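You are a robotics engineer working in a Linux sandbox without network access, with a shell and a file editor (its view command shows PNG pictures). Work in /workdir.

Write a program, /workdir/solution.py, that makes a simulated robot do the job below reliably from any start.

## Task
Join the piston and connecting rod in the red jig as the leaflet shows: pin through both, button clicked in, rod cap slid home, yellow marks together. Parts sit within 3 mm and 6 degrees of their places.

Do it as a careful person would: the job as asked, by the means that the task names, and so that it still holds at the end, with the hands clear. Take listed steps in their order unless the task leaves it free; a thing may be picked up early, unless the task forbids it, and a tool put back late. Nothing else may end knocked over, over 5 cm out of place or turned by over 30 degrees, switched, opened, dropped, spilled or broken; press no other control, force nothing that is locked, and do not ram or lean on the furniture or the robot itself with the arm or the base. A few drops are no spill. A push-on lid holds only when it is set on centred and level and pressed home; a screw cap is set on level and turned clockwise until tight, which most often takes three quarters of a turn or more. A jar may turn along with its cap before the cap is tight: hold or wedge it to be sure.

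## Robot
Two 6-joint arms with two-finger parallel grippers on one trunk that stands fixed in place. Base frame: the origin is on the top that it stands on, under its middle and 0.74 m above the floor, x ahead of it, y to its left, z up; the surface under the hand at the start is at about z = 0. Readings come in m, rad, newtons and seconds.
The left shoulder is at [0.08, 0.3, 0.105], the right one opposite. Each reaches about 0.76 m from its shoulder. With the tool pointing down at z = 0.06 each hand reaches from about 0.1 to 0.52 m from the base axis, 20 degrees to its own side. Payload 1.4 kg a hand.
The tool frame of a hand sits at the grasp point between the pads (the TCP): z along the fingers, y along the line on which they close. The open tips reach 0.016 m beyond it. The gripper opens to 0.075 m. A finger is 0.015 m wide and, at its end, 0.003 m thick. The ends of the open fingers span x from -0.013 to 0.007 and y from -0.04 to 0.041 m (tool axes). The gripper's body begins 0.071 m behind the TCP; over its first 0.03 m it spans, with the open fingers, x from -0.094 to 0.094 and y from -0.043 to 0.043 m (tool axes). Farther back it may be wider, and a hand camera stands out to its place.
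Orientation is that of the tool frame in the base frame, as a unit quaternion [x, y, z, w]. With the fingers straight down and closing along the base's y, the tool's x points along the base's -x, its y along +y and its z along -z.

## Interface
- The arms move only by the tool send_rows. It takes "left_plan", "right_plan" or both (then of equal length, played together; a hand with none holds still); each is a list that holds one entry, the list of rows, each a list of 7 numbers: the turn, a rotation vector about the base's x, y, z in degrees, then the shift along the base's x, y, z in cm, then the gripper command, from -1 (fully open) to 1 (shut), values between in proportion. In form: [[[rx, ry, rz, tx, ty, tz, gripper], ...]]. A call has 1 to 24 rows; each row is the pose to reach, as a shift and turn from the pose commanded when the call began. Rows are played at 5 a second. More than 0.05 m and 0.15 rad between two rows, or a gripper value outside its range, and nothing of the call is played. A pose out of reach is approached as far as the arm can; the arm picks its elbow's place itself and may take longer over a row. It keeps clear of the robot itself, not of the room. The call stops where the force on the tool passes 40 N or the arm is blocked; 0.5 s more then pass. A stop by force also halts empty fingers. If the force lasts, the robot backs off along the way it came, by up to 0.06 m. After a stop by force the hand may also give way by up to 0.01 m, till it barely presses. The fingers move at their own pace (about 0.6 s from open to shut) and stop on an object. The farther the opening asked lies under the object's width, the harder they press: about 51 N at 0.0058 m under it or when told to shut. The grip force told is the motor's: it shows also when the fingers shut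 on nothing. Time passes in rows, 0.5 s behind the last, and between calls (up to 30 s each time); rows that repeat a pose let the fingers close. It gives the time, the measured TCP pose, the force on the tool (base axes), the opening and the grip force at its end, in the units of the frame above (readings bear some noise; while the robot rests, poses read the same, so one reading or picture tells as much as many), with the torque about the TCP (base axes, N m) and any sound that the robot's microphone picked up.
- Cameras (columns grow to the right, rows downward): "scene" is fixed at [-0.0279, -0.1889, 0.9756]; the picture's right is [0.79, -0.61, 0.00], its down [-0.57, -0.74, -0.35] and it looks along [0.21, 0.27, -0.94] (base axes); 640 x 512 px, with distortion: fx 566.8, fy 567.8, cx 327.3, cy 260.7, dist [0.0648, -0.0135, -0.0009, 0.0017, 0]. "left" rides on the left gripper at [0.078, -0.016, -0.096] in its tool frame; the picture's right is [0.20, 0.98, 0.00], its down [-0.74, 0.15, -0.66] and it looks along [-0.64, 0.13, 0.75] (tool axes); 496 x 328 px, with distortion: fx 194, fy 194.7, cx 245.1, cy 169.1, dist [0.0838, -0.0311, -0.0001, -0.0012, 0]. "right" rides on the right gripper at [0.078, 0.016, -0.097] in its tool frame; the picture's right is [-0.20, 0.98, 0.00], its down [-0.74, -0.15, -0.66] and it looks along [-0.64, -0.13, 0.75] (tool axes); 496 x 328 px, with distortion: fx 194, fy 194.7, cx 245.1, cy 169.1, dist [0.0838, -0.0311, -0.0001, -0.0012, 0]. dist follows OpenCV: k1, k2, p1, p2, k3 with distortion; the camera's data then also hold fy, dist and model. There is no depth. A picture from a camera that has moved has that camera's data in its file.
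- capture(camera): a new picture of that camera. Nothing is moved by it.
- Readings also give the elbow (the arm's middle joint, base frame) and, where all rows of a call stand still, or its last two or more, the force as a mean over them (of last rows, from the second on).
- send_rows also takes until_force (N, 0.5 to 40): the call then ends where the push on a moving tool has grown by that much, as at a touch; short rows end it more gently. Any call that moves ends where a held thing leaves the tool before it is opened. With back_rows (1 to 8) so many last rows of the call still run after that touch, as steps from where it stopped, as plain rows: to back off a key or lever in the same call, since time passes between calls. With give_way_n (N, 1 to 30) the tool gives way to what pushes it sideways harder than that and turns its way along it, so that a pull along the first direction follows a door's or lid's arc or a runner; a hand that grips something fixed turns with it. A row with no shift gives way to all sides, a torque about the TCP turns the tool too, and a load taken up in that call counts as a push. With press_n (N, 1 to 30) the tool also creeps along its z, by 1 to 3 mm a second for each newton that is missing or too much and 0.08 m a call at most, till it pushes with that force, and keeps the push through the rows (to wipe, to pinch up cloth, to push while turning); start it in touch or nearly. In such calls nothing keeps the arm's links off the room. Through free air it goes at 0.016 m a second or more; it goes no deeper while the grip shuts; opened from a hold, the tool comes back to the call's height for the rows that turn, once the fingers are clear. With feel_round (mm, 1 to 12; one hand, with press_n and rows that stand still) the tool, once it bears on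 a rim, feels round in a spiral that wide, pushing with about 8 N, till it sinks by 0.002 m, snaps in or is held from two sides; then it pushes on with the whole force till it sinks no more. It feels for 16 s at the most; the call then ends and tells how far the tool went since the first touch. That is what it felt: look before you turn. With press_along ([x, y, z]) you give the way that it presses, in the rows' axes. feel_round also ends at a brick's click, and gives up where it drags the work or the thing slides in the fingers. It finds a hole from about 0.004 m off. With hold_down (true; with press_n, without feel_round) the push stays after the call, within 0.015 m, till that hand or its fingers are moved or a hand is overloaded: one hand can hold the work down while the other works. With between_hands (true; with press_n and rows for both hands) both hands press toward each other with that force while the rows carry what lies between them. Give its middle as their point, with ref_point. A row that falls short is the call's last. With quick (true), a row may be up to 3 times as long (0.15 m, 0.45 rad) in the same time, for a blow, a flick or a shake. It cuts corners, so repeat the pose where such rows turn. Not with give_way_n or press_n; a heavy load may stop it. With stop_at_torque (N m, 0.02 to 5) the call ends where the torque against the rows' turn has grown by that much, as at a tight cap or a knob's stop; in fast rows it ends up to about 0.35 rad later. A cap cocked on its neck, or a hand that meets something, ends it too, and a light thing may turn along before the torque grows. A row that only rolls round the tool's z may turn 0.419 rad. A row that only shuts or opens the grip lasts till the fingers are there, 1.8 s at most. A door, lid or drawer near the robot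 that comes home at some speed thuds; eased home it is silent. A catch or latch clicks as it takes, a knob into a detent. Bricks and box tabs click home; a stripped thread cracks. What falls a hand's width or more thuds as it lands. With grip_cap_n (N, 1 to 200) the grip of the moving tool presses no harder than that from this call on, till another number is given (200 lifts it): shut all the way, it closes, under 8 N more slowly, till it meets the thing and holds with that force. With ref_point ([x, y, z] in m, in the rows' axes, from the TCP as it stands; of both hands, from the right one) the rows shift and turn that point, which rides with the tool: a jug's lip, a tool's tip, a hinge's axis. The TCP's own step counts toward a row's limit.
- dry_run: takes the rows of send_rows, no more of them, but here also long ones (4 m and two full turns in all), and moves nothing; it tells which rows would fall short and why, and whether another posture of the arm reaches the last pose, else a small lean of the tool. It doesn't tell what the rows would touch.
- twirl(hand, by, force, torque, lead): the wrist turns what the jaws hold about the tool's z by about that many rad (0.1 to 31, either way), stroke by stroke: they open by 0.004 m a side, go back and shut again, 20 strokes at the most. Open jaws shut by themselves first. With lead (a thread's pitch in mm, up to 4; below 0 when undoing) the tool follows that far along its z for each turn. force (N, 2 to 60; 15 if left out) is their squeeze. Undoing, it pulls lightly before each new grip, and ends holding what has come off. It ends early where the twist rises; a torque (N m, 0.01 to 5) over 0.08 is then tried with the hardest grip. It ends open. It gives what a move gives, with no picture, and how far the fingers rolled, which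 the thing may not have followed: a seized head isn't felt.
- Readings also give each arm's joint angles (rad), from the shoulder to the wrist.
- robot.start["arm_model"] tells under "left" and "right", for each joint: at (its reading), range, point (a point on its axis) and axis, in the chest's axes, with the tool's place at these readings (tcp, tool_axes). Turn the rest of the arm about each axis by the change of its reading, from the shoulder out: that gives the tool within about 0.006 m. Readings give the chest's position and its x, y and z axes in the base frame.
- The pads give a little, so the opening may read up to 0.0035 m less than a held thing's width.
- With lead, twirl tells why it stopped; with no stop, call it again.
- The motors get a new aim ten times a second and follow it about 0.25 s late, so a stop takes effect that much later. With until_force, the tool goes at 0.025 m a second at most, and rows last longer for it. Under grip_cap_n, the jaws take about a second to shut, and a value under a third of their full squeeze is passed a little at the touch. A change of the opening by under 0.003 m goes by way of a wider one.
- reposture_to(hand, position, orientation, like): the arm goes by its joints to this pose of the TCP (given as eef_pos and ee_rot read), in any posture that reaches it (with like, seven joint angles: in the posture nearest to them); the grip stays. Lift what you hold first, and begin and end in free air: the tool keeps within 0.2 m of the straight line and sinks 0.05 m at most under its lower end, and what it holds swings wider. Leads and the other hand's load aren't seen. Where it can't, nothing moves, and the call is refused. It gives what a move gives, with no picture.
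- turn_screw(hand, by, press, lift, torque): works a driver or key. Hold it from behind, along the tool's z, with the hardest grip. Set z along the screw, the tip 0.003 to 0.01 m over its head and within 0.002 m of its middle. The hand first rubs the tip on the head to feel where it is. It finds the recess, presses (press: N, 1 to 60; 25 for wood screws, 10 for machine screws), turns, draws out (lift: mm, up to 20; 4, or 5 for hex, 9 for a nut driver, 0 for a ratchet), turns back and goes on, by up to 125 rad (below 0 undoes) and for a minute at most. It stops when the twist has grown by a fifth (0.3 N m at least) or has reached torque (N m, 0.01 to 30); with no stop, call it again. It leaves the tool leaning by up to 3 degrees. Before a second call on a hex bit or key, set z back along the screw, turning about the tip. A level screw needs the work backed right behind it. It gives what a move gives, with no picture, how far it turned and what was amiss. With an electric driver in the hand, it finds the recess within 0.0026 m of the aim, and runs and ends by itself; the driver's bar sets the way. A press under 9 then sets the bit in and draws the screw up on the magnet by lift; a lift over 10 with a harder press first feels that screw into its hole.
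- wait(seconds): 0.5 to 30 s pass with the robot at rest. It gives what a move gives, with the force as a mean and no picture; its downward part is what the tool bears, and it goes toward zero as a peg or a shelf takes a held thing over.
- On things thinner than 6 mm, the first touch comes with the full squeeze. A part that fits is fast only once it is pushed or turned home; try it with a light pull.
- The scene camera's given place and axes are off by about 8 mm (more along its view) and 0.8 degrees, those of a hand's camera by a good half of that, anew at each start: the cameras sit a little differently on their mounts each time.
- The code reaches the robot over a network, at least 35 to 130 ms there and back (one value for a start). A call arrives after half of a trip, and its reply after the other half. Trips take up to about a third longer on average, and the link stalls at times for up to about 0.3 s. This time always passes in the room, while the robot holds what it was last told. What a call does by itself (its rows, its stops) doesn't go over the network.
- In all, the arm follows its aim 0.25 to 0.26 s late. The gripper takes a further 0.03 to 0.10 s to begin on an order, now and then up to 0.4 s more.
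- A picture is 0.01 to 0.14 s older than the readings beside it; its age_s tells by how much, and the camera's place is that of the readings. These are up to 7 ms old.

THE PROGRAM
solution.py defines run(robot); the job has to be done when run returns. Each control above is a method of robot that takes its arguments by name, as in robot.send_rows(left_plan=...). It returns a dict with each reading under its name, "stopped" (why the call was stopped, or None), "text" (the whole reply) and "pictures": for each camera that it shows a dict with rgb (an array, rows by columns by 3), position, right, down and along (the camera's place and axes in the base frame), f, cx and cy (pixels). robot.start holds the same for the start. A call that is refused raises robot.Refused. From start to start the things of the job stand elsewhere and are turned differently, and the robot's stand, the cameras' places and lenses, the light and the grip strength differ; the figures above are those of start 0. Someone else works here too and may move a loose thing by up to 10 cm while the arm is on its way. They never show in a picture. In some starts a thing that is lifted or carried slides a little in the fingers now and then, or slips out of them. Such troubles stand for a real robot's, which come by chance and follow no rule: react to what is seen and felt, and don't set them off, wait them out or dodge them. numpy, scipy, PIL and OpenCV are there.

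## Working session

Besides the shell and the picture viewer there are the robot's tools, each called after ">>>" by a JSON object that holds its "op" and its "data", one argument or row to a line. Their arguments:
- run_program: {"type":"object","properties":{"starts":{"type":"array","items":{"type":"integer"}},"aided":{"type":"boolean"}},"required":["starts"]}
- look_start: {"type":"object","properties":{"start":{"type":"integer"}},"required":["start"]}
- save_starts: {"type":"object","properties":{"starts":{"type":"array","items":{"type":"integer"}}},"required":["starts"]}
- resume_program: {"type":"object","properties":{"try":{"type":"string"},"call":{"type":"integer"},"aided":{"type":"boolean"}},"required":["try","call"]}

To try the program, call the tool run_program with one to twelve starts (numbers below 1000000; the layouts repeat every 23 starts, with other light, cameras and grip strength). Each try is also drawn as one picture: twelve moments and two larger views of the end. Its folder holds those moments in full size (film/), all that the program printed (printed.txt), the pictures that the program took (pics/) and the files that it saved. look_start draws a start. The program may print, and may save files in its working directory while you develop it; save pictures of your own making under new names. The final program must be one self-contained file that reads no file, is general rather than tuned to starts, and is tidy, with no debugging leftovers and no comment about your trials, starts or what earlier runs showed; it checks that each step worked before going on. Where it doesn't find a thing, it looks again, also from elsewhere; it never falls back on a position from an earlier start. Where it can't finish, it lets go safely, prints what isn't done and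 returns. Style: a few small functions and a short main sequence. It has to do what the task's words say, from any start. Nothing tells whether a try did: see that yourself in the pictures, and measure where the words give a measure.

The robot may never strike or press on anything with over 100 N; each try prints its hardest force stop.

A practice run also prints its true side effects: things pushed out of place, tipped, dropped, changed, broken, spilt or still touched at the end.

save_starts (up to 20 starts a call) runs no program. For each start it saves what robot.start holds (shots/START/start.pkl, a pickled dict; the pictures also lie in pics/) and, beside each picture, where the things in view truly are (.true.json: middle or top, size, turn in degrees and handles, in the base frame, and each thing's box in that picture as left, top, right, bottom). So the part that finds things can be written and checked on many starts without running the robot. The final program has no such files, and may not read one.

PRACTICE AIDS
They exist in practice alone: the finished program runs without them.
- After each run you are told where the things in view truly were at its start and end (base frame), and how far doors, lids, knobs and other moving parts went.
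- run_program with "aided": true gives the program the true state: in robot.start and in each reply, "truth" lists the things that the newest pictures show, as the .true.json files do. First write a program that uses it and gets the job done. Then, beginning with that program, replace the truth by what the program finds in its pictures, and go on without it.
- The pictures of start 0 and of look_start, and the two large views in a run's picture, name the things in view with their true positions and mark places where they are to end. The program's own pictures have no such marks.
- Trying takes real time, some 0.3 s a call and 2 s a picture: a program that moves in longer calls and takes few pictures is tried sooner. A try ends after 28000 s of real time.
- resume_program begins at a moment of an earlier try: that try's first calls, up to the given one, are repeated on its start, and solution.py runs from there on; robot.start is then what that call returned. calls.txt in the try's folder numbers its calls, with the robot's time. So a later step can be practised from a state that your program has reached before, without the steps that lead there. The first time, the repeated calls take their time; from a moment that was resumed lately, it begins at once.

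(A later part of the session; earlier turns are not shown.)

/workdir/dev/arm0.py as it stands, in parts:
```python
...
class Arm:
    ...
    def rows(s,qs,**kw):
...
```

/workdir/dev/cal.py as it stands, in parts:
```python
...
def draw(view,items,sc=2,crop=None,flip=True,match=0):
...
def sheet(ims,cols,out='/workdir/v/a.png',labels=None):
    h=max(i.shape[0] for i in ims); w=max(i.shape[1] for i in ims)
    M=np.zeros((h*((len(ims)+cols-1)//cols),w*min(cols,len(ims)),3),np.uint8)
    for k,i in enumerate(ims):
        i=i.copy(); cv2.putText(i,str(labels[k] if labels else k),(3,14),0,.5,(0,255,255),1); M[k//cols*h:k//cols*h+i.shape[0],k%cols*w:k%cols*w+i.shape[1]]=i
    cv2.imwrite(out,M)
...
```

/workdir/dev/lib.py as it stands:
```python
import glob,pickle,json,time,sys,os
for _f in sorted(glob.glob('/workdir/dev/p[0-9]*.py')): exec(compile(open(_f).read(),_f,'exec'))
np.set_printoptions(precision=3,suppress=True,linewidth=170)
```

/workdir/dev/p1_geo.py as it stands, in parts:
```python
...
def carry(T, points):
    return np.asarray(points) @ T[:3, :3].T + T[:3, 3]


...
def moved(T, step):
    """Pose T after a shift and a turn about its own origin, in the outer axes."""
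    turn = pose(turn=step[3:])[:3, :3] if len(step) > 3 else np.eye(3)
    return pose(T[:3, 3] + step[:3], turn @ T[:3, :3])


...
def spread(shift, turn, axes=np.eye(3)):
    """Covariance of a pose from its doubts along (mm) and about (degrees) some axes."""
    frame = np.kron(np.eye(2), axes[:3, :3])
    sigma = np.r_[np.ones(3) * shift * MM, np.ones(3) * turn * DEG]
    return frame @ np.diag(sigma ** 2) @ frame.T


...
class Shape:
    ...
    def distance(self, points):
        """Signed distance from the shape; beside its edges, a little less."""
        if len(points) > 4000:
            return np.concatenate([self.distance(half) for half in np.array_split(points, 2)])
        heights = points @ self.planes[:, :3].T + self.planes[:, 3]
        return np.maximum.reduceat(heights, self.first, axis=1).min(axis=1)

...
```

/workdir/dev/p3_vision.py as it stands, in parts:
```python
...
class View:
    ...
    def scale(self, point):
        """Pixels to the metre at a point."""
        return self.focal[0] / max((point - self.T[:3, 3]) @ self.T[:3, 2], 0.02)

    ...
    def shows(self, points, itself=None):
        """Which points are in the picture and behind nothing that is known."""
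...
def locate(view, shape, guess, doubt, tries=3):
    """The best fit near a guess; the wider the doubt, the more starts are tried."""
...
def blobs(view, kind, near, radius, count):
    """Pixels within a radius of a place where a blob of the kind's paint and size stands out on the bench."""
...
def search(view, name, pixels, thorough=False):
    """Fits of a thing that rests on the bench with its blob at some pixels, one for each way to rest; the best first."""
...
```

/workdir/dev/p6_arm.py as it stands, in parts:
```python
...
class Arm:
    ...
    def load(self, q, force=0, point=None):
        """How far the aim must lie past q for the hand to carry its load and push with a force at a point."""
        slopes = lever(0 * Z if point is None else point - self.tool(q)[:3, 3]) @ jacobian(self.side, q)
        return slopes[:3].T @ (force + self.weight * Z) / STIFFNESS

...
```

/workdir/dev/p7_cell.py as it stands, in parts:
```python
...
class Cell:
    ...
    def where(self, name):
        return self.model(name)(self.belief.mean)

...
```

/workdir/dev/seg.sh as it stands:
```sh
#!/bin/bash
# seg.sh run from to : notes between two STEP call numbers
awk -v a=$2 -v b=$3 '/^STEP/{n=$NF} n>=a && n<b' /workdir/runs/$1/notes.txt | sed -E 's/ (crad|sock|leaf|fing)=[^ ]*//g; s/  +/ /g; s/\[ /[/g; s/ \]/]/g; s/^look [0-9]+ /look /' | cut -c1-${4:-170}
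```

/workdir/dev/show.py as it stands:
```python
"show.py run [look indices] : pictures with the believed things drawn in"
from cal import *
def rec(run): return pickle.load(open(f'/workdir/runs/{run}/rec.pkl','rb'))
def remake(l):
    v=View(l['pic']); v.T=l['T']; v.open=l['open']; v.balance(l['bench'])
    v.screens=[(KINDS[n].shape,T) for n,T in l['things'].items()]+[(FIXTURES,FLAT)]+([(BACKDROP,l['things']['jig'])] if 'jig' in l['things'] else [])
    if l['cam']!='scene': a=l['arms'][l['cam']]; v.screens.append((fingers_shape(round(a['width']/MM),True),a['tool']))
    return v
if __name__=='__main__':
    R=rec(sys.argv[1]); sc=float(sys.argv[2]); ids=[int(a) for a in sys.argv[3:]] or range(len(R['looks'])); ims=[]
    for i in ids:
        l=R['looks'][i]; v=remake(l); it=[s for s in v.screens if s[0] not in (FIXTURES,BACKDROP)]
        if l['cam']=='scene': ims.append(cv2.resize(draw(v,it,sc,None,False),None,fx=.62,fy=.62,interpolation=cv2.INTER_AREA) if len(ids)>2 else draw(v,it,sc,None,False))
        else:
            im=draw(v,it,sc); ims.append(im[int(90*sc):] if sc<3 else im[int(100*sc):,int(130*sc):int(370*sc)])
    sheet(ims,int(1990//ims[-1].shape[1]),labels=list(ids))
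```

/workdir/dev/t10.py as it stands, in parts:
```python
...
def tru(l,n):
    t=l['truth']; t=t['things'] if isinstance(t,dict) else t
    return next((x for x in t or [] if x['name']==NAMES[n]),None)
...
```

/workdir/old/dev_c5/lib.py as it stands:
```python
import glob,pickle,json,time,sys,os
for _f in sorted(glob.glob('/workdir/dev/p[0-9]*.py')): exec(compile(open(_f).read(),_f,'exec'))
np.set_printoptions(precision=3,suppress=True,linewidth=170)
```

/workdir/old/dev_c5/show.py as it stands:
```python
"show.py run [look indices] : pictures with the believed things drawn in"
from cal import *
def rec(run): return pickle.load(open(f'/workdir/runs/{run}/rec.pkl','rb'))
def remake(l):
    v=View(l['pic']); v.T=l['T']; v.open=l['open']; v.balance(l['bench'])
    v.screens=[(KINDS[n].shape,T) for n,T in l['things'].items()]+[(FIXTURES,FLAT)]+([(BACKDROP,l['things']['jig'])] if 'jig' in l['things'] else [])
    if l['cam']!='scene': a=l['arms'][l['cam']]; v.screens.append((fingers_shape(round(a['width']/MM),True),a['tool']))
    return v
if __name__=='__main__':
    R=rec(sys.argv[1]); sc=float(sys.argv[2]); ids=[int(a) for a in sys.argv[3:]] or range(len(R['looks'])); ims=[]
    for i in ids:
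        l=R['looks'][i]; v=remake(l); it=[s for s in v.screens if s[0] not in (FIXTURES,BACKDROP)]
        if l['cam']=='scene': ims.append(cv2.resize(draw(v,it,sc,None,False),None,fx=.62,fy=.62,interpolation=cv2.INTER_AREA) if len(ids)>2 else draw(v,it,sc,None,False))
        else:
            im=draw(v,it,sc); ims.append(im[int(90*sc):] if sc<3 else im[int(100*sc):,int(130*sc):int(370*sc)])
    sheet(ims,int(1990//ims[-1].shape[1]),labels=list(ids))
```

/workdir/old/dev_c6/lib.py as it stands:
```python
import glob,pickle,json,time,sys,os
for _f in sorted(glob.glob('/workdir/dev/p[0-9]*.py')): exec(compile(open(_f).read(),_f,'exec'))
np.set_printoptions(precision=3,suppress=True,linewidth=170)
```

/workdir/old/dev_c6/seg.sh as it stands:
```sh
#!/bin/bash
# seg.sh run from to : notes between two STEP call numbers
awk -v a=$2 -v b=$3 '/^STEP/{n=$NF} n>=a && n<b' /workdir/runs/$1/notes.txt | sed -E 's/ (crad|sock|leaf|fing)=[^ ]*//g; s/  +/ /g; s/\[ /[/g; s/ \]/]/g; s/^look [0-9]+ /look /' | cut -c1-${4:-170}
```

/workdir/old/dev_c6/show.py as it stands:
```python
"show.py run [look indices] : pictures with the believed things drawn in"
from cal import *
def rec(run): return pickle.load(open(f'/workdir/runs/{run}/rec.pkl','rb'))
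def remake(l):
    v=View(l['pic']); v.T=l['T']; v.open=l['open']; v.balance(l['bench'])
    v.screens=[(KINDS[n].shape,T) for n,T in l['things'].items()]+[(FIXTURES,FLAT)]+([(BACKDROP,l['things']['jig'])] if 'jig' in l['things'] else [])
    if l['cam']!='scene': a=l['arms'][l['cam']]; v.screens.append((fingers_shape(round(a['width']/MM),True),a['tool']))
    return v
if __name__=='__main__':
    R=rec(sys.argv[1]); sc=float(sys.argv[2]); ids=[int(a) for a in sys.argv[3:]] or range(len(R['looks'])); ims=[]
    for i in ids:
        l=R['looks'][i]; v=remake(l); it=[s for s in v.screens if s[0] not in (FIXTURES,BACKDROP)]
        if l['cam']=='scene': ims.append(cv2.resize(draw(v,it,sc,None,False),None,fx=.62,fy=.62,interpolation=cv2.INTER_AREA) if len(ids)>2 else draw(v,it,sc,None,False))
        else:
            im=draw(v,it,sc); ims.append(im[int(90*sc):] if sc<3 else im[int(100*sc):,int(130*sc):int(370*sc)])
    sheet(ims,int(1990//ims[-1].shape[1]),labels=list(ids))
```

```bash
cd /workdir/dev; cat > /tmp/t.py <<'E'
from lib import *
for f in sorted(glob.glob('/workdir/runs/0[12][0-9]_start*/rec.pkl')):
    if int(f.split('/')[-2][:3])<17: continue
    R=pickle.load(open(f,'rb')); C=R['calls']
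    for i,(k,kw,r) in enumerate(C):
        if r.get('heard') and 'snap' not in str(r['heard']): print(f.split('/')[-2],i,'heard',r['heard'])
        if r.get('stopped') and 'left the tool' in r['stopped']:
            arm=[a for a in ('left','right') if a+'_plan' in kw][0]
            print(f.split('/')[-2],i,r['stopped'][:30])
            for j in range(i-5,i+2):
                k,kw,r=C[j]; t=r.get('truth'); t=t['things'] if isinstance(t,dict) else t or []
                print('    ',j,k,r.get('time_s'),len(kw.get(arm+'_plan',[[]])[0]),r.get(arm+'_eef_pos'),r.get(arm+'_gripper_width'),r.get(arm+'_gripper_force'),[(x['centre'],x['tilt']) for x in t if x['name']==('piston' if '020' in f else 'rod cap')][:1])
E
./r /tmp/t.py
```

```text
018_start0 292 stopped in row 9 (right hand):
     287 send_rows 778.0 5 [0.2571, -0.2088, 0.0217] 0.0281 0.1 [([0.263, -0.201, 0.01], 0)]
     288 send_rows 779.6 5 [0.2573, -0.2092, 0.0214] 0.0281 0.0 [([0.263, -0.201, 0.01], 0)]
     289 send_rows 781.2 5 [0.2569, -0.2083, 0.0214] 0.0278 0.0 [([0.263, -0.201, 0.01], 0)]
     290 send_rows 782.7 5 [0.2572, -0.2092, 0.0216] 0.0278 0.0 [([0.263, -0.201, 0.01], 0)]
     291 send_rows 784.3 5 [0.259, -0.207, 0.0219] 0.0113 51.0 [([0.266, -0.201, 0.01], 1)]
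     292 send_rows 786.8 9 [0.2582, -0.207, 0.0727] 0.0 39.5 [([0.265, -0.199, 0.01], 0)]
     293 reposture_to 787.6 0 [0.2582, -0.2069, 0.0727] 0.0 39.2 [([0.265, -0.199, 0.01], 0)]
019_start13 212 stopped in row 8 (right hand):
     207 send_rows 625.3 19 [0.3955, -0.4174, 0.0716] 0.0747 0.1 [([0.403, -0.419, 0.01], 0)]
     208 capture None 0 None None None [([0.403, -0.419, 0.01], 0)]
     209 send_rows 629.4 6 [0.3953, -0.4156, 0.0554] 0.0294 0.1 [([0.403, -0.419, 0.01], 0)]
     210 send_rows 632.2 10 [0.3941, -0.4145, 0.0183] 0.0294 0.0 [([0.403, -0.419, 0.01], 0)]
     211 send_rows 634.0 5 [0.3947, -0.4145, 0.019] 0.0117 58.3 [([0.401, -0.42, 0.01], 0)]
     212 send_rows 636.8 8 [0.396, -0.4154, 0.0695] 0.0 39.6 [([0.404, -0.418, 0.01], 0)]
     213 reposture_to 640.2 0 [0.396, -0.4156, 0.0695] 0.0 40.0 [([0.404, -0.418, 0.01], 0)]
019_start13 229 stopped in row 8 (right hand):
     224 send_rows 665.2 16 [0.3937, -0.4157, 0.0698] 0.075 0.0 [([0.404, -0.418, 0.01], 0)]
     225 capture None 0 None None None [([0.404, -0.418, 0.01], 0)]
     226 send_rows 668.4 5 [0.3944, -0.4163, 0.0555] 0.0297 0.1 [([0.404, -0.418, 0.01], 0)]
     227 send_rows 671.2 10 [0.3955, -0.4167, 0.0183] 0.0297 0.2 [([0.404, -0.418, 0.01], 0)]
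     228 send_rows 674.3 5 [0.3966, -0.4173, 0.0188] 0.0105 58.0 [([0.404, -0.42, 0.01], 1)]
     229 send_rows 676.8 8 [0.3987, -0.4179, 0.0687] 0.0 44.4 [([0.405, -0.42, 0.01], 0)]
     230 reposture_to 677.8 0 [0.3987, -0.418, 0.0686] 0.0 44.7 [([0.405, -0.42, 0.01], 0)]
019_start20 202 stopped in row 8 (right hand):
     197 send_rows 673.3 10 [0.5532, -0.3387, 0.0239] 0.0304 0.0 [([0.548, -0.328, 0.01], 0)]
     198 send_rows 675.0 5 [0.5564, -0.339, 0.0237] 0.0304 0.1 [([0.548, -0.328, 0.01], 0)]
     199 send_rows 676.9 5 [0.5542, -0.3391, 0.0221] 0.0304 0.1 [([0.548, -0.328, 0.01], 0)]
     200 send_rows 678.6 5 [0.5538, -0.3381, 0.0211] 0.0304 0.0 [([0.548, -0.328, 0.01], 0)]
     201 send_rows 680.4 5 [0.5538, -0.3381, 0.0217] 0.0099 54.5 [([0.549, -0.327, 0.011], 4)]
     202 send_rows 683.1 8 [0.5571, -0.3386, 0.0765] 0.0 39.8 [([0.554, -0.331, 0.01], 0)]
     203 reposture_to 684.0 0 [0.557, -0.3386, 0.0766] 0.0 39.6 [([0.554, -0.331, 0.01], 0)]
019_start5 329 stopped in row 1 (right hand):
     324 send_rows 1111.8 5 [0.32, -0.1625, 0.0216] 0.0301 0.0 [([0.325, -0.159, 0.01], 0)]
     325 send_rows 1113.6 5 [0.3189, -0.1616, 0.0203] 0.0301 0.1 [([0.325, -0.159, 0.01], 0)]
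     326 send_rows 1115.4 5 [0.3192, -0.1614, 0.0207] 0.0099 57.6 [([0.325, -0.16, 0.01], 2)]
     327 send_rows 1117.8 8 [0.3201, -0.1622, 0.0731] 0.0 42.4 [([0.339, -0.142, 0.01], 0)]
     328 capture None 0 None None None [([0.339, -0.142, 0.01], 0)]
     329 send_rows 1122.2 17 [0.3211, -0.1619, 0.0742] 0.0 42.0 [([0.339, -0.142, 0.01], 0)]
     330 reposture_to 1123.1 0 [0.3212, -0.1621, 0.0742] 0.0 42.2 [([0.339, -0.142, 0.01], 0)]
020_start10 60 heard thud
020_start10 60 stopped in row 18 (left hand):
     55 send_rows 250.5 5 [0.3498, 0.294, 0.0999] 0.0638 0.1 [([0.354, 0.298, 0.038], 1)]
     56 send_rows 252.9 9 [0.3496, 0.2937, 0.0646] 0.0638 0.0 [([0.354, 0.298, 0.038], 1)]
     57 send_rows 254.4 5 [0.3499, 0.2938, 0.0649] 0.0437 53.3 [([0.353, 0.298, 0.038], 1)]
     58 send_rows 256.6 8 [0.3481, 0.2937, 0.1122] 0.0437 53.2 [([0.352, 0.298, 0.085], 2)]
     59 capture None 0 None None None [([0.352, 0.298, 0.085], 2)]
     60 send_rows 262.6 24 [0.3667, 0.2291, 0.1638] 0.0 40.8 [([0.357, 0.327, 0.029], 87)]
     61 reposture_to 263.4 0 [0.3677, 0.2293, 0.1637] 0.0 40.5 [([0.353, 0.326, 0.028], 86)]
```

```bash
cd /workdir/dev; cp -r /workdir/dev /workdir/old/dev_c7a 2>/dev/null; ./seg.sh 020_start1 154 313 150 | grep -vE "^look [a-z]* c[0-9]* *$|line_up|go\(\(0,0,(6|10|28|9)\)" | cut -c1-140 | head -75
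```

```text
STEP insert_pin call 154
look right c156 jig=0.74/0.4/1 rod=0.31/0.4/1 pin=0.49/0.9/1
take pin left lean 10 open 37 c156 pin [0.335 0.025 0.009] tilt 90 | true off [-2. -2. -0.] tilt 90
look left c160 jig=0.71/0.2/0 pin=0.39/0.6/0
look left c162 jig=0.61/0.3/1 rod=0.33/0.4/1 pin=0.54/1.0/0 pist=0.54/0.9/1
PRINT Setback: the pin is not under the hand.
after c162: piston [-27.5 0.3 51.4] [-0.1 -0.1 -0.1] rod [-27.1 0.2 51.1] [0. -0.3 0.1] rod[82. 1. -1.]t0
STEP insert_pin call 162
look left c165 jig=0.57/0.4/1 rod=0.54/0.6/2 cap=0.51/1.0/3 pin=0.62/1.0/0
take pin right lean 10 open 37 c165 pin [0.335 0.025 0.009] tilt 90 | true off [-2. -2. -0.] tilt 90
look right c170 jig=0.62/0.2/1 rod=0.36/0.3/0 pin=0.62/0.5/0
 width 17.6 in hand [1.4 0. 2. 0. 2.7 0.]
set_down lean 10 at [0.093 -0.016 0.009] tilt 90
look right c175 jig=0.58/0.2/2 rod=0.39/0.3/0 pin=0.60/0.9/1
look right c178 jig=0.56/0.6/2 rod=0.59/0.4/1 pin=0.77/0.9/0
 arrive() c178 at [-1.6 0.7 54.3] [0.2 0.3 -0.2] F[1.9 7.8 1.3] w17.6 
 go((0,0,-2),(0,0,-1)) c180 at [0.8 -0.8 0.3] [0.1 -0.5 0.2] F[-1. 1.1 7.] w17.6 
 let_go() c182 at [0. 0. 0.] [-0. -0. 0.] F[0.5 -0.9 -4.6] w36.8 
relocate pin c182
look right c184 jig=0.51/0.6/1
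look right c187 jig=0.56/0.2/2
look right c189 jig=0.51/0.6/1
confirm True c189 pin [0.094 -0.017 0.008] tilt 90 | true off [-2. 1. -1.] tilt 90
take pin right lean 40 open 37 c189 pin [0.094 -0.017 0.008] tilt 90 | true off [-2. 1. -1.] tilt 90
PRINT Setback: the right arm was held up: out of reach.
after c193: piston [-27.5 0.3 51.4] [-0.1 -0.1 -0.1] rod [-27. 0.4 51.] [-0.2 -0.2 0.1] rod[82. 1. -1.]t0
STEP insert_pin call 193
look right c195 jig=0.52/0.4/1 pist=0.63/0.3/0 pin=0.58/1.0/0
take pin left lean 40 open 37 c195 pin [0.094 -0.017 0.008] tilt 90 | true off [-2. 1. -1.] tilt 90
look left c199 jig=0.57/0.3/2 cap=0.51/0.5/0 pin=0.59/1.0/1
 width 17.6 in hand [0.1 0. 0.2 0. 1.3 0.]
set_down lean 50 at [0.367 0.406 0.024] tilt 0
look left c206 jig=0.55/0.3/1 cap=0.50/0.5/3 pin=0.54/0.9/0
look left c209 pin=0.55/0.9/0
 arrive() c209 at [3.9 -1.3 49.8] [-0.3 -0.3 -0.4] F[-1. -0.3 2.1] w17.6 
 go((0,0,-2),(0,0,-1)) c211 at [-0. -0. 1.5] [-0. 0.8 -0.4] F[-1.1 -1.3 4.7] w17.6 
 let_go() c213 at [0. 0. 0.] [0. -0. -0.] F[0.3 0.3 -4.6] w36.4 
relocate pin c213
look left c217 jig=0.64/0.6/1 cap=0.50/1.0/0 pist=0.54/0.4/0
confirm True c217 pin [0.367 0.406 0.025] tilt 0 | true off [3. -3. 1.] tilt 0
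take pin left lean 20 open 37 c217 pin [0.367 0.406 0.025] tilt 0 | true off [3. -3. 1.] tilt 0
look left c219 jig=0.65/0.7/1 pist=0.45/0.8/1 pin=0.74/1.0/1
 width 17.6 in hand [-0.1 0. 0.9 0. 5.4 0.]
look left c224 jig=0.63/0.7/4 rod=0.57/0.3/0 cap=0.52/1.0/1 pist=0.52/0.9/2 pin=0.66/0.8/0
look left c227 jig=0.60/0.5/1 rod=0.58/0.7/0 pist=0.44/0.9/2 pin=0.68/0.8/0
 arrive() c227 at [-1.5 -2.1 51.6] [0.3 0. -0.3] F[5. -1.3 2.8] w17.6 
look left c229 jig=0.66/0.5/1 rod=0.54/0.6/0 pist=0.47/0.9/1 pin=0.75/0.8/0
 go((0,0,-3),(0,0,0)) c230 at [-0.8 -0.2 -1.6] [0.3 -0.1 0.] F[3.8 -2.5 2.7] w17.6 
 let_go() c232 at [0. 0. 0.] [-0. 0. -0.] F[-4.4 2. -3.5] w36.8 
look left c235 pist=0.54/1.0/6
look left c237 jig=0.77/0.3/1 pist=0.46/1.0/6
after c237: piston [-26.9 0.8 51.6] [1. 1.3 0.7] rod [-27.1 0.4 50.9] [-0.1 -0.2 0.1] pin [-27.5 0.4 58.5] [0.6 -0.2 0.] rod[83. 1. -1.]t0 p
STEP push_pin call 237
look left c240 jig=0.60/0.6/1 rod=0.56/0.6/0 pist=0.53/0.9/2 pin=0.75/0.4/2
look left c242 jig=0.63/0.5/1 rod=0.59/0.5/0 pist=0.53/0.8/0 pin=0.00/0.0/0
 go((0,0,-2),(0,0,-1)) c243 at [-0.7 -1. -1.5] [-0.2 0.1 0.2] F[0.4 -0.5 5.2] w8.6 
 go((0,0,(-5.007485254748832)),(0,0,-4)) c244 at [-1.1 -0.9 -1.8] [-0.2 0.2 0.2] F[0.4 -1.2 12.9] w8.6 
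 press((0,0,-12),) c246 at [-1.1 -0.7 -1.2] [-0.2 0.1 0.4] F[-0.8 0.4 0.3] w8.6 
look right c252 rod=0.54/0.3/1 pist=0.47/0.9/1
look right c254 rod=0.50/0.3/1 pist=0.54/0.9/1
after c254: piston [-28.1 0.3 51.7] [0. -0. -0.1] rod [-27.1 0.3 51.] [-0.1 -0.2 0.1] pin [-28.1 0.3 51.7] [0. -0. -0.1] rod[83. 1. -1.]t0 p
STEP insert_button call 254
look right c256 cap=0.55/0.7/8 butt=0.39/1.0/0
look right c258 cap=0.67/1.0/1 butt=0.51/1.0/0
take button right lean 30 open 41 c258 button [0.254 -0.327 0.011] tilt 90 | true off [-7. -1. -1.] tilt 90
look right c261 cap=0.51/0.8/1 butt=0.41/1.0/1
look right c264 butt=0.69/1.0/1
PRINT Setback: the button is not under the hand.
after c264: piston [-28.1 0.4 51.7] [0. -0. -0.1] rod [-27. 0.3 51.] [-0.1 -0.2 0.1] pin [-28.1 0.4 51.7] [0. -0. -0.1] rod[83. 1. -1.]t0 pi
STEP insert_button call 264
look right c266 cap=0.66/0.3/1 butt=0.55/1.0/1
take button right lean 40 open 41 c266 button [0.253 -0.327 0.011] tilt 90 | true off [-8. -1. -1.] tilt 90
look right c268 cap=0.54/1.0/2 butt=0.46/1.0/1
 width 21.4 in hand [-3.8 0. 1.8 0. -11.4 0.]
set_down lean 30 at [0.093 0.07 0.01] tilt 20
```

```bash
cd /workdir/dev; ./seg.sh 020_start4 246 316 250 | grep -E "^STEP|^after|press|relocate|confirm|take|PRINT"; ./seg.sh 020_start15 283 330 250 | cut -c1-220 | grep -vE "line_up"; ./seg.sh 020_start9 300 353 150 | grep -E "^STEP|^after|press|relocate|confirm|take|PRINT|set_down"
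```

```text
STEP insert_button call 246
take button right lean 0 open 41 c249 button [0.321 -0.243 0.006] tilt 0 | true off [-2. 1. -2.] tilt 0
relocate button c264
confirm True c269 button [0.136 -0.008 0.007] tilt 0 | true off [-8. -4. -1.] tilt 0
take button left lean 20 open 41 c269 button [0.136 -0.008 0.007] tilt 0 | true off [-8. -4. -1.] tilt 0
 press((0,0,-7),) c292 at [0.3 -2.4 4.5] [-0.3 0.1 -0.] F[1.3 0.6 0.7] w21.4 
after c296: piston [-27.9 -0.3 51.4] [-0.2 -0. -0.] rod [-27.4 -0.4 50.8] [-0.1 -0.1 0.1] pin [-27.9 -0.3 51.4] [-0.2 -0. -0.] button [-26.2 -1.3 85.6] [-0.1 -0.6 -160.] rod[83. -2. -1.]t0 pin[4. -0. -1.]t0 but[5. -0. 32.]t0
STEP insert_button call 296
take button left lean 20 open 41 c298 button [0.242 0.233 0.086] tilt 1 | true off [-13. -2. 2.] tilt 0
after c316: piston [-27.9 -0.2 51.4] [-0.1 -0. -0.] rod [-27.3 -0.4 50.9] [-0.1 -0.1 0.1] pin [-27.9 -0.2 51.4] [-0.1 -0. -0.] button [-26.5 -0.4 82.2] [0.4 0.1 -160.] rod[83. -2. -1.]t0 pin[4. -0. -1.]t0 but[4. -0. 31.]t0
STEP lay_cap call 283
look right c285 cap=0.21/1.0/2
look right c287 cap=0.69/1.0/1
take cap right lean 1 open 39 c287 cap [0.241 -0.188 0.008] tilt 1 | true off [-13. -5. -2.] tilt 0
look right c289 jig=0.76/0.4/2 rod=0.54/0.2/1 cap=0.48/1.0/2
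 width 19.6 in hand [0.8 0. 1.5 0. -0.3 0.]
look right c294 jig=0.64/0.6/2 rod=0.51/0.5/2 cap=0.66/0.9/0
look right c297 jig=0.78/0.4/2 rod=0.46/0.8/9 cap=0.62/0.9/0
 arrive() c297 at [2.8 -0.2 52.] [-0.3 0.8 -1.4] F[2.3 6.3 2.] w19.6 
 go((0,0,12),None) c298 at [-1.6 -1.4 11.7] [-0.5 0.3 0.1] F[-0.3 -0.5 1.8] w19.6 
look right c299 jig=0.68/0.4/1 rod=0.49/0.7/0 cap=0.60/0.9/0
 go((0,0,-3),(0,0,0)) c302 at [-0.5 2.5 1.8] [0.8 0.2 -0.1] F[-0.3 1. 5.2] w19.6 
 let_go(0.051000000000000004,) c304 at [0. 0. 0.] [0. -0. -0.] F[0.2 0.3 -3.8] w38.6 
look right c307 jig=0.67/0.4/1 rod=0.55/0.8/1 pist=0.65/0.2/1 cap=0.47/1.0/6
after c307: piston [-28.1 0.4 51.6] [0.3 0.5 -0.3] rod [-25.9 0.7 51.1] [-0.4 -0.2 -0.3] pin [-28. 0.3 51.5] [-0.1 0.2 -0.] button [-26.4 0.2 83.3] [0.1 -0.8 -0.3] cap [160.2 6.7 51.5] [0.5 -0.1 1.] rod[83. 2. -1.]t0 pin
STEP lay_cap call 307
look right c309 jig=0.66/0.6/0 rod=0.56/0.8/0 pist=0.55/0.7/0 cap=0.62/1.0/8 butt=0.63/0.5/3
take cap right lean 1 open 32 c309 cap [0.153 -0.07 0.051] tilt 1 | true off [-9. -4. -4.] tilt 5
look right c312 jig=0.73/0.6/1 rod=0.46/0.8/1 cap=0.59/0.9/4
 width 19.8 in hand [0.1 0. -0.9 0. 1.6 0.]
look right c318 jig=0.70/0.5/3 rod=0.53/0.8/1 cap=0.57/0.9/2
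look right c320 jig=0.70/0.4/1 rod=0.52/0.8/1 cap=0.55/0.9/0
 arrive() c320 at [-1.4 0.8 50.6] [0.4 0.1 0.2] F[-1. 0.2 -5.3] w19.8 
 go((0,0,12),None) c321 at [-0.1 -1.1 14.4] [0. 0. 0.] F[-0.5 -0.1 1.1] w19.8 
look right c322 jig=0.67/0.4/1 rod=0.45/0.7/0 cap=0.52/0.9/0
 go((0,0,-3),(0,0,0)) c326 at [-0.3 -1.2 -0.8] [-0.4 0.1 -0.1] F[-1.2 2.4 5.3] w19.8 
 let_go(0.051000000000000004,) c328 at [0. 0. 0.] [0. -0. 0.] F[1.4 0.1 -4.3] w38.8 
look right c330 jig=0.77/0.7/3 rod=0.49/0.8/1 pist=0.47/0.7/1 cap=0.70/1.0/3
after c330: piston [-28.1 0.4 51.5] [0.3 0.5 -0.3] rod [-26. 0.6 51.3] [-0.4 -0.2 -0.2] pin [-28. 0.3 51.4] [-0.1 0.2 -0.] button [-26.2 0.3 82.9] [0.2 -0.7 -0.3] cap [159.5 -0.1 51.3] [0.1 -0.2 -0.4] rod[83. 2. -1.]t0 p
STEP lay_cap call 300
take cap right lean 20 open 39 c303 cap [0.58 -0.261 0.008] tilt 1 | true off [-22. -11. -2.] tilt 0
PRINT Setback: out of reach.
after c305: piston [-27.8 0.1 51.6] [0. 0.1 0.1] rod [-26.6 -0.2 51.] [0.2 -0. 0.3] pin [-27.8 0.1 51.6] [0. 0.1 0.1] button [-26.7 -0.1 83.5] [-0.1 0
STEP lay_cap call 305
take cap right lean 20 open 39 c307 cap [0.581 -0.259 0.008] tilt 0 | true off [-21. -9. -2.] tilt 0
set_down lean 20 at [0.03 -0.128 0.01] tilt 0
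relocate cap c327
confirm True c331 cap [0.022 -0.11 0.009] tilt 0 | true off [-17. 7. -1.] tilt 0
take cap right lean 0 open 39 c331 cap [0.022 -0.11 0.009] tilt 0 | true off [-17. 7. -1.] tilt 0
after c353: piston [-27.7 0.1 51.6] [0. 0.1 0.1] rod [-26.4 -0.1 51.1] [0.1 0. 0.2] pin [-27.7 0.1 51.6] [0. 0.1 0.1] button [-26.6 -0.1 83.5] [-0.1 0
```

```bash
cd /workdir/dev; cat > t35.py <<'E'
"t35 : cache of views with true part poses, for score benchmarks"
from t10 import *
out=[]
for f in sorted(glob.glob('/workdir/runs/0[12][0-9]_start*/rec.pkl')):
    run=f.split('/')[-2]
    if int(run[:3])<18: continue
    R=rec(run); L=[l for l in R['looks'] if l['cam']!='scene' and 'jig' in l['things']]
    for n in PARTS:
        k=KINDS[n]; rows=[]
        for l in L:
            t=tru(l,n); T=l['things'].get(n)
            if T is None or not t or np.linalg.norm(carry(T,k.shape.middle)-t['centre'])>.02 or n not in l['fits'] or l['fits'][n][1]<.6: continue
            if 194/np.linalg.norm(T[:3,3]-l['T'][:3,3])<750: continue
            held=any(x['held']==n for x in l['arms'].values()); rows.append((l['fits'][n][0],'held' if held else 'bench' if t['centre'][2]<.045 else 'jig',l))
        for w in('bench','held','jig'):
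            r=sorted([x for x in rows if x[1]==w],key=lambda x:x[0])
            for x in r[:1]+r[len(r)//2:][:len(r)>2]: out.append((run,n,w,{a:b for a,b in x[2].items() if a not in('mean','fits')}))
pickle.dump(out,open('/workdir/dev/bench.pkl','wb')); print(len(out))
E
./r t35.py; cat > t36.py <<'E'
"t36 parts : scores of true and misplaced fits"
from t10 import *
B=pickle.load(open('/workdir/dev/bench.pkl','rb'))
def bench(n):
    k=KINDS[n]; S=collections.defaultdict(list); rng=np.random.default_rng(0)
    for run,m,w,l in B:
        if m!=n: continue
        v=remake(l); T=l['things'][n]; f=locate(v,k.shape,T,spread(1.5,1.5)); S[w].append((f.score,run,l['call']))
        a=rng.uniform(0,7); d=np.array([np.cos(a),np.sin(a),0])
        S['near'].append((locate(v,k.shape,moved(f.T,np.r_[d*.012,0,0,.15]),spread(1.5,1.5)).score,run,l['call']))
        S['far'].append((locate(v,k.shape,moved(f.T,np.r_[d*.06,0,0,.5]),spread(4,5)).score,run,l['call']))
    print(n,' '.join(f"{w}{np.percentile([x[0] for x in s],[0,10,50] if w not in('near','far') else [50,90,100]).round(2)}" for w,s in sorted(S.items())),flush=True)
    return S
if __name__=='__main__':
    for n in sys.argv[1:]:
        S=bench(n); print('   ',[(round(float(x[0]),2),x[1][1:],x[2]) for w in('bench','held','jig') for x in sorted(S[w])[:2]])
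E
./r t36.py cap rod piston pin button
```

```text
452
cap bench[0.16 0.33 0.53] far[0.01 0.14 0.28] held[0.16 0.23 0.61] jig[0.2  0.31 0.56] near[0.16 0.24 0.44]
    [(0.16, '18_start14', 249), (0.21, '20_start15', 285), (0.16, '18_start6', 746), (0.16, '18_start11', 261), (0.2, '19_start2', 288), (0.22, '18_start6', 818)]
rod bench[0.29 0.39 0.5 ] far[0.07 0.14 0.22] held[0.44 0.45 0.5 ] jig[0.22 0.45 0.52] near[0.16 0.27 0.4 ]
    [(0.29, '18_start14', 108), (0.34, '19_start7', 204), (0.44, '20_start9', 136), (0.44, '19_start2', 123), (0.22, '19_start2', 158), (0.34, '20_start1', 125)]
piston bench[0.21 0.44 0.53] far[0.05 0.14 0.21] held[0.47 0.5  0.53] jig[0.19 0.4  0.5 ] near[0.2  0.26 0.32]
    [(0.21, '20_start8', 142), (0.41, '18_start6', 129), (0.47, '18_start0', 57), (0.48, '20_start15', 84), (0.19, '18_start12', 97), (0.21, '18_start0', 78)]
pin bench[0.41 0.53 0.66] far[0.04 0.29 0.44] held[0.09 0.53 0.7 ] jig[0.61 0.63 0.71] near[0.17 0.61 0.73]
    [(0.41, '20_start1', 160), (0.52, '20_start10', 554), (0.09, '20_start9', 223), (0.39, '18_start12', 199), (0.61, '20_start15', 191), (0.81, '20_start8', 283)]
button bench[0.39 0.53 0.65] far[0.  0.  0.2] held[0.36 0.53 0.66] jig[0.55 0.6  0.71] near[0.1  0.27 0.7 ]
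    [(0.39, '20_start1', 256), (0.44, '19_start5', 261), (0.36, '19_start21', 171), (0.41, '19_start21', 169), (0.55, '20_start4', 296), (0.57, '18_start11', 219)]
```

```bash
cd /workdir/dev; cat > /tmp/t.py <<'E'
from t36 import *
import lib
for n in('cap','rod'):
    sh=KINDS[n].shape; p0=sh.paint.copy()
    for paint,coat in((DARK,(METAL,.6)),(METAL,(METAL,.6)),(STEEL+100,(METAL,.6))):
        sh.paint=np.where(p0==DARK,paint if paint<100 else PLAIN,p0); sh.coat=coat; print(paint,coat,end=' '); S=bench(n)
ims=[];lab=[]
for run,m,w,l in B:
    if (run[1:],l['call'],m) in(('18_start14',249,'cap'),('20_start15',285,'cap'),('18_start6',746,'cap'),('18_start11',261,'cap'),('19_start2',288,'cap'),('18_start6',818,'cap'),('18_start14',108,'rod'),('19_start2',158,'rod')):
        v=remake(l); T=l['things'][m]; ims.append(draw(v,[(KINDS[m].shape,T)],4,(carry(T,KINDS[m].shape.middle),60))); lab.append(run[1:]+w)
sheet(ims,4,labels=lab)
E
./r /tmp/t.py
```

```text
3 (5, 0.6) cap bench[0.18 0.44 0.51] far[0.04 0.15 0.28] held[0.14 0.23 0.61] jig[0.35 0.43 0.56] near[0.15 0.23 0.32]
5 (5, 0.6) cap bench[0.34 0.46 0.53] far[0.04 0.15 0.25] held[0.16 0.23 0.61] jig[0.4  0.47 0.55] near[0.15 0.23 0.3 ]
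104 (5, 0.6) cap bench[0.27 0.55 0.67] far[0.06 0.18 0.3 ] held[0.2  0.27 0.71] jig[0.54 0.6  0.68] near[0.2  0.29 0.36]
3 (5, 0.6) rod bench[0.34 0.39 0.51] far[0.07 0.14 0.22] held[0.44 0.45 0.5 ] jig[0.27 0.45 0.52] near[0.16 0.27 0.39]
5 (5, 0.6) rod bench[0.34 0.42 0.51] far[0.07 0.14 0.17] held[0.43 0.45 0.5 ] jig[0.44 0.46 0.52] near[0.17 0.27 0.48]
104 (5, 0.6) rod bench[0.43 0.54 0.59] far[0.1  0.18 0.32] held[0.52 0.54 0.59] jig[0.47 0.54 0.59] near[0.2  0.3  0.37]
```

View /workdir/v/a.png

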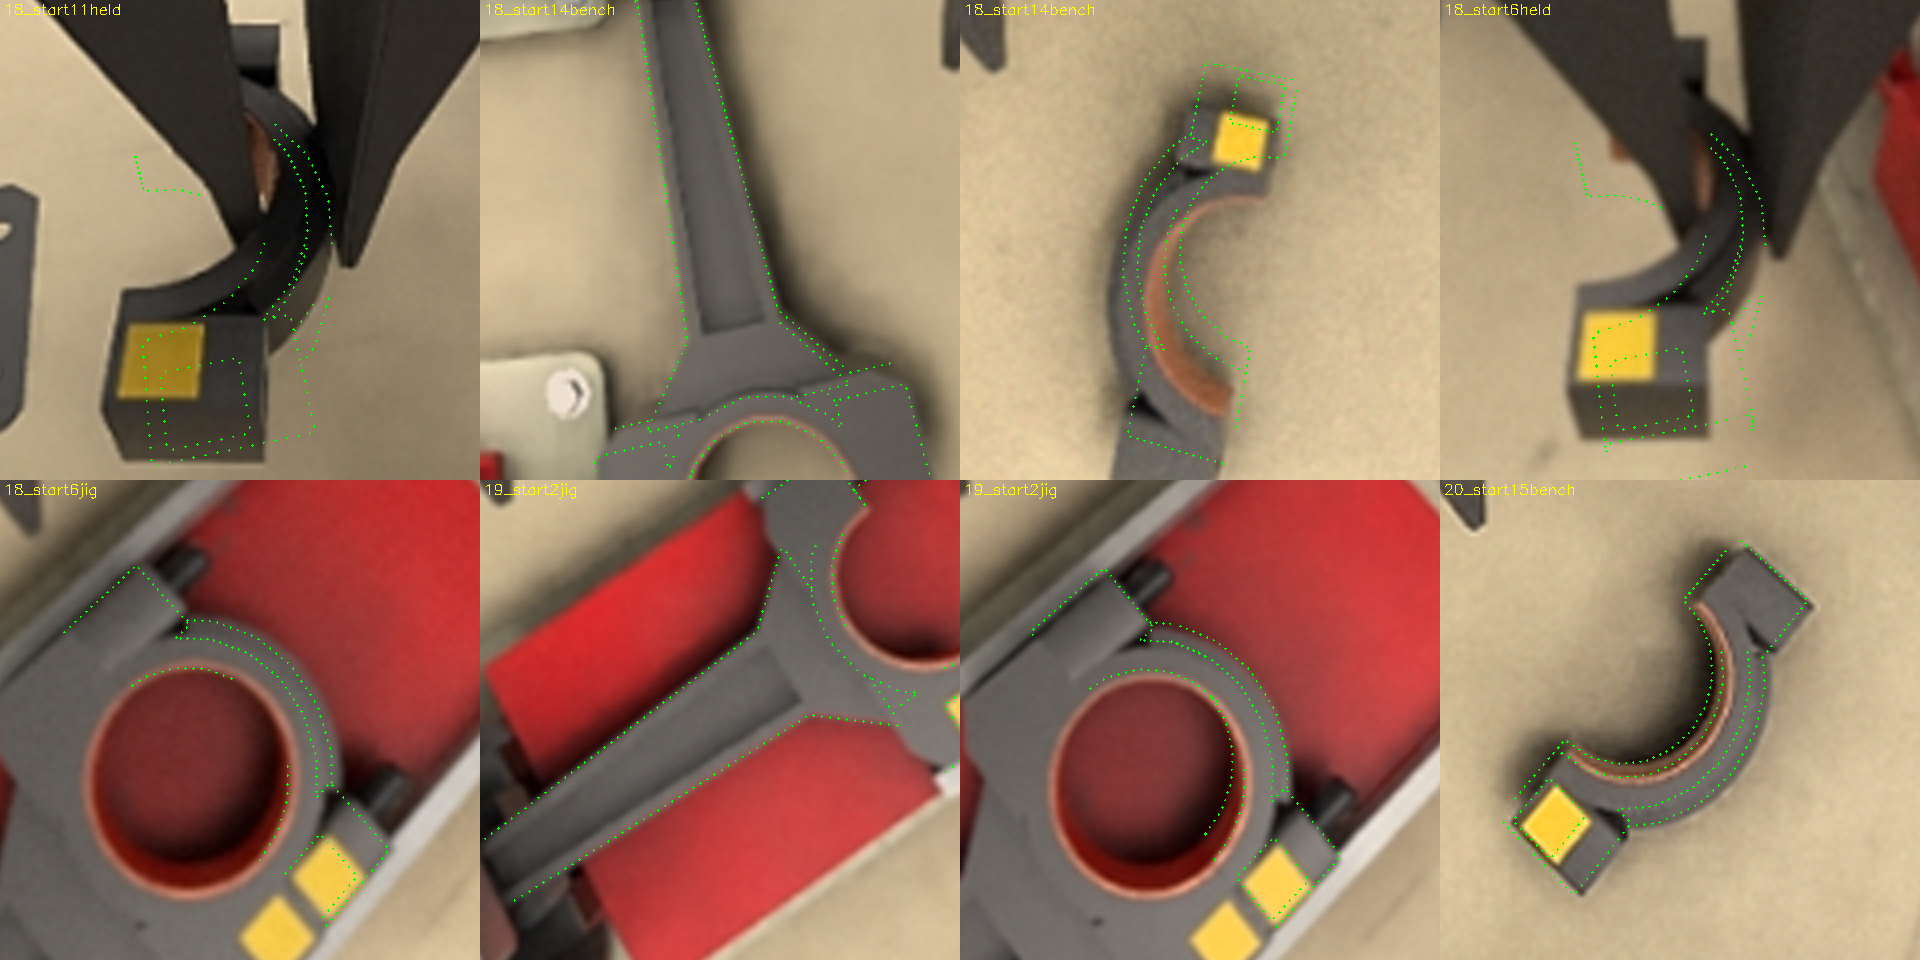

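```bash
cd /workdir/dev; cat > t37.py <<'E'
"t37 step parts : recall of the global search on parts that rest on the bench"
from t10 import *
f='/workdir/dev/views.pkl'
if not os.path.exists(f):
    V=[]
    for g in sorted(glob.glob('/workdir/runs/0[12][0-9]_start*/rec.pkl')):
        run=g.split('/')[-2]
        if int(run[:3])<18: continue
        L=[l for l in rec(run)['looks'] if 'jig' in l['things'] and l['call']<60]
        V+=[(run,{a:b for a,b in l.items() if a not in('mean','fits')}) for l in L[1::3]+[l for l in L if l['cam']=='scene'][-1:]]
    pickle.dump(V,open(f,'wb'))
V=pickle.load(open(f,'rb'))
def recall(n,step=1):
    k=KINDS[n]; A=[];F=[]; t0=time.time()
    for run,l in V[::step]:
        v=remake(l); v.screens=[s for s in v.screens if s[0] is not k.shape]; t=tru(l,n); best=0; other=0
        for f in search(v,n,blobs(v,k,carry(l['things']['jig'],[.07,0,0]),.6,4)):
            free=np.mean(np.min([s_.distance(carry(inv(B_),carry(f.T,k.shape.at[::5]))) for s_,B_ in v.screens],axis=0)<-2*MM)<.12
            if not free: continue
            if t and np.linalg.norm(carry(f.T,k.shape.middle)-t['centre'])<.03: best=max(best,f.merit)
            else: other=max(other,f.merit)
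        F.append(other)
        if t and v.shows(np.array([t['centre']])+[0,0,.01])[0] and v.scale(np.array(t['centre']))>450: A.append((best,best>other,run,l['call']))
    print(n,'true',len(A),np.percentile([a[0] for a in A],[10,25,50,75]).round(2),'first',round(np.mean([a[1] for a in A]),2),'false',np.percentile(F,[50,90,97,100]).round(2),f'{(time.time()-t0)/len(F):.1f}s',flush=True)
    return A
if __name__=='__main__':
    for n in sys.argv[2:]: recall(n,int(sys.argv[1]))
E
./r t37.py 1 cap > /tmp/a.txt; (./r t37.py 1 rod >> /tmp/a.txt &) ; ./r t37.py 2 piston; cat /tmp/a.txt
```

```text
piston true 30 [0.13 0.21 0.34 0.43] first 0.83 false [0.17 0.22 0.27 0.3 ] 2.7s
cap true 48 [0.42 0.51 0.58 0.63] first 1.0 false [0.19 0.31 0.34 0.38] 0.6s
rod true 92 [0.13 0.32 0.53 0.63] first 0.91 false [0.05 0.17 0.22 0.27] 1.3s
```

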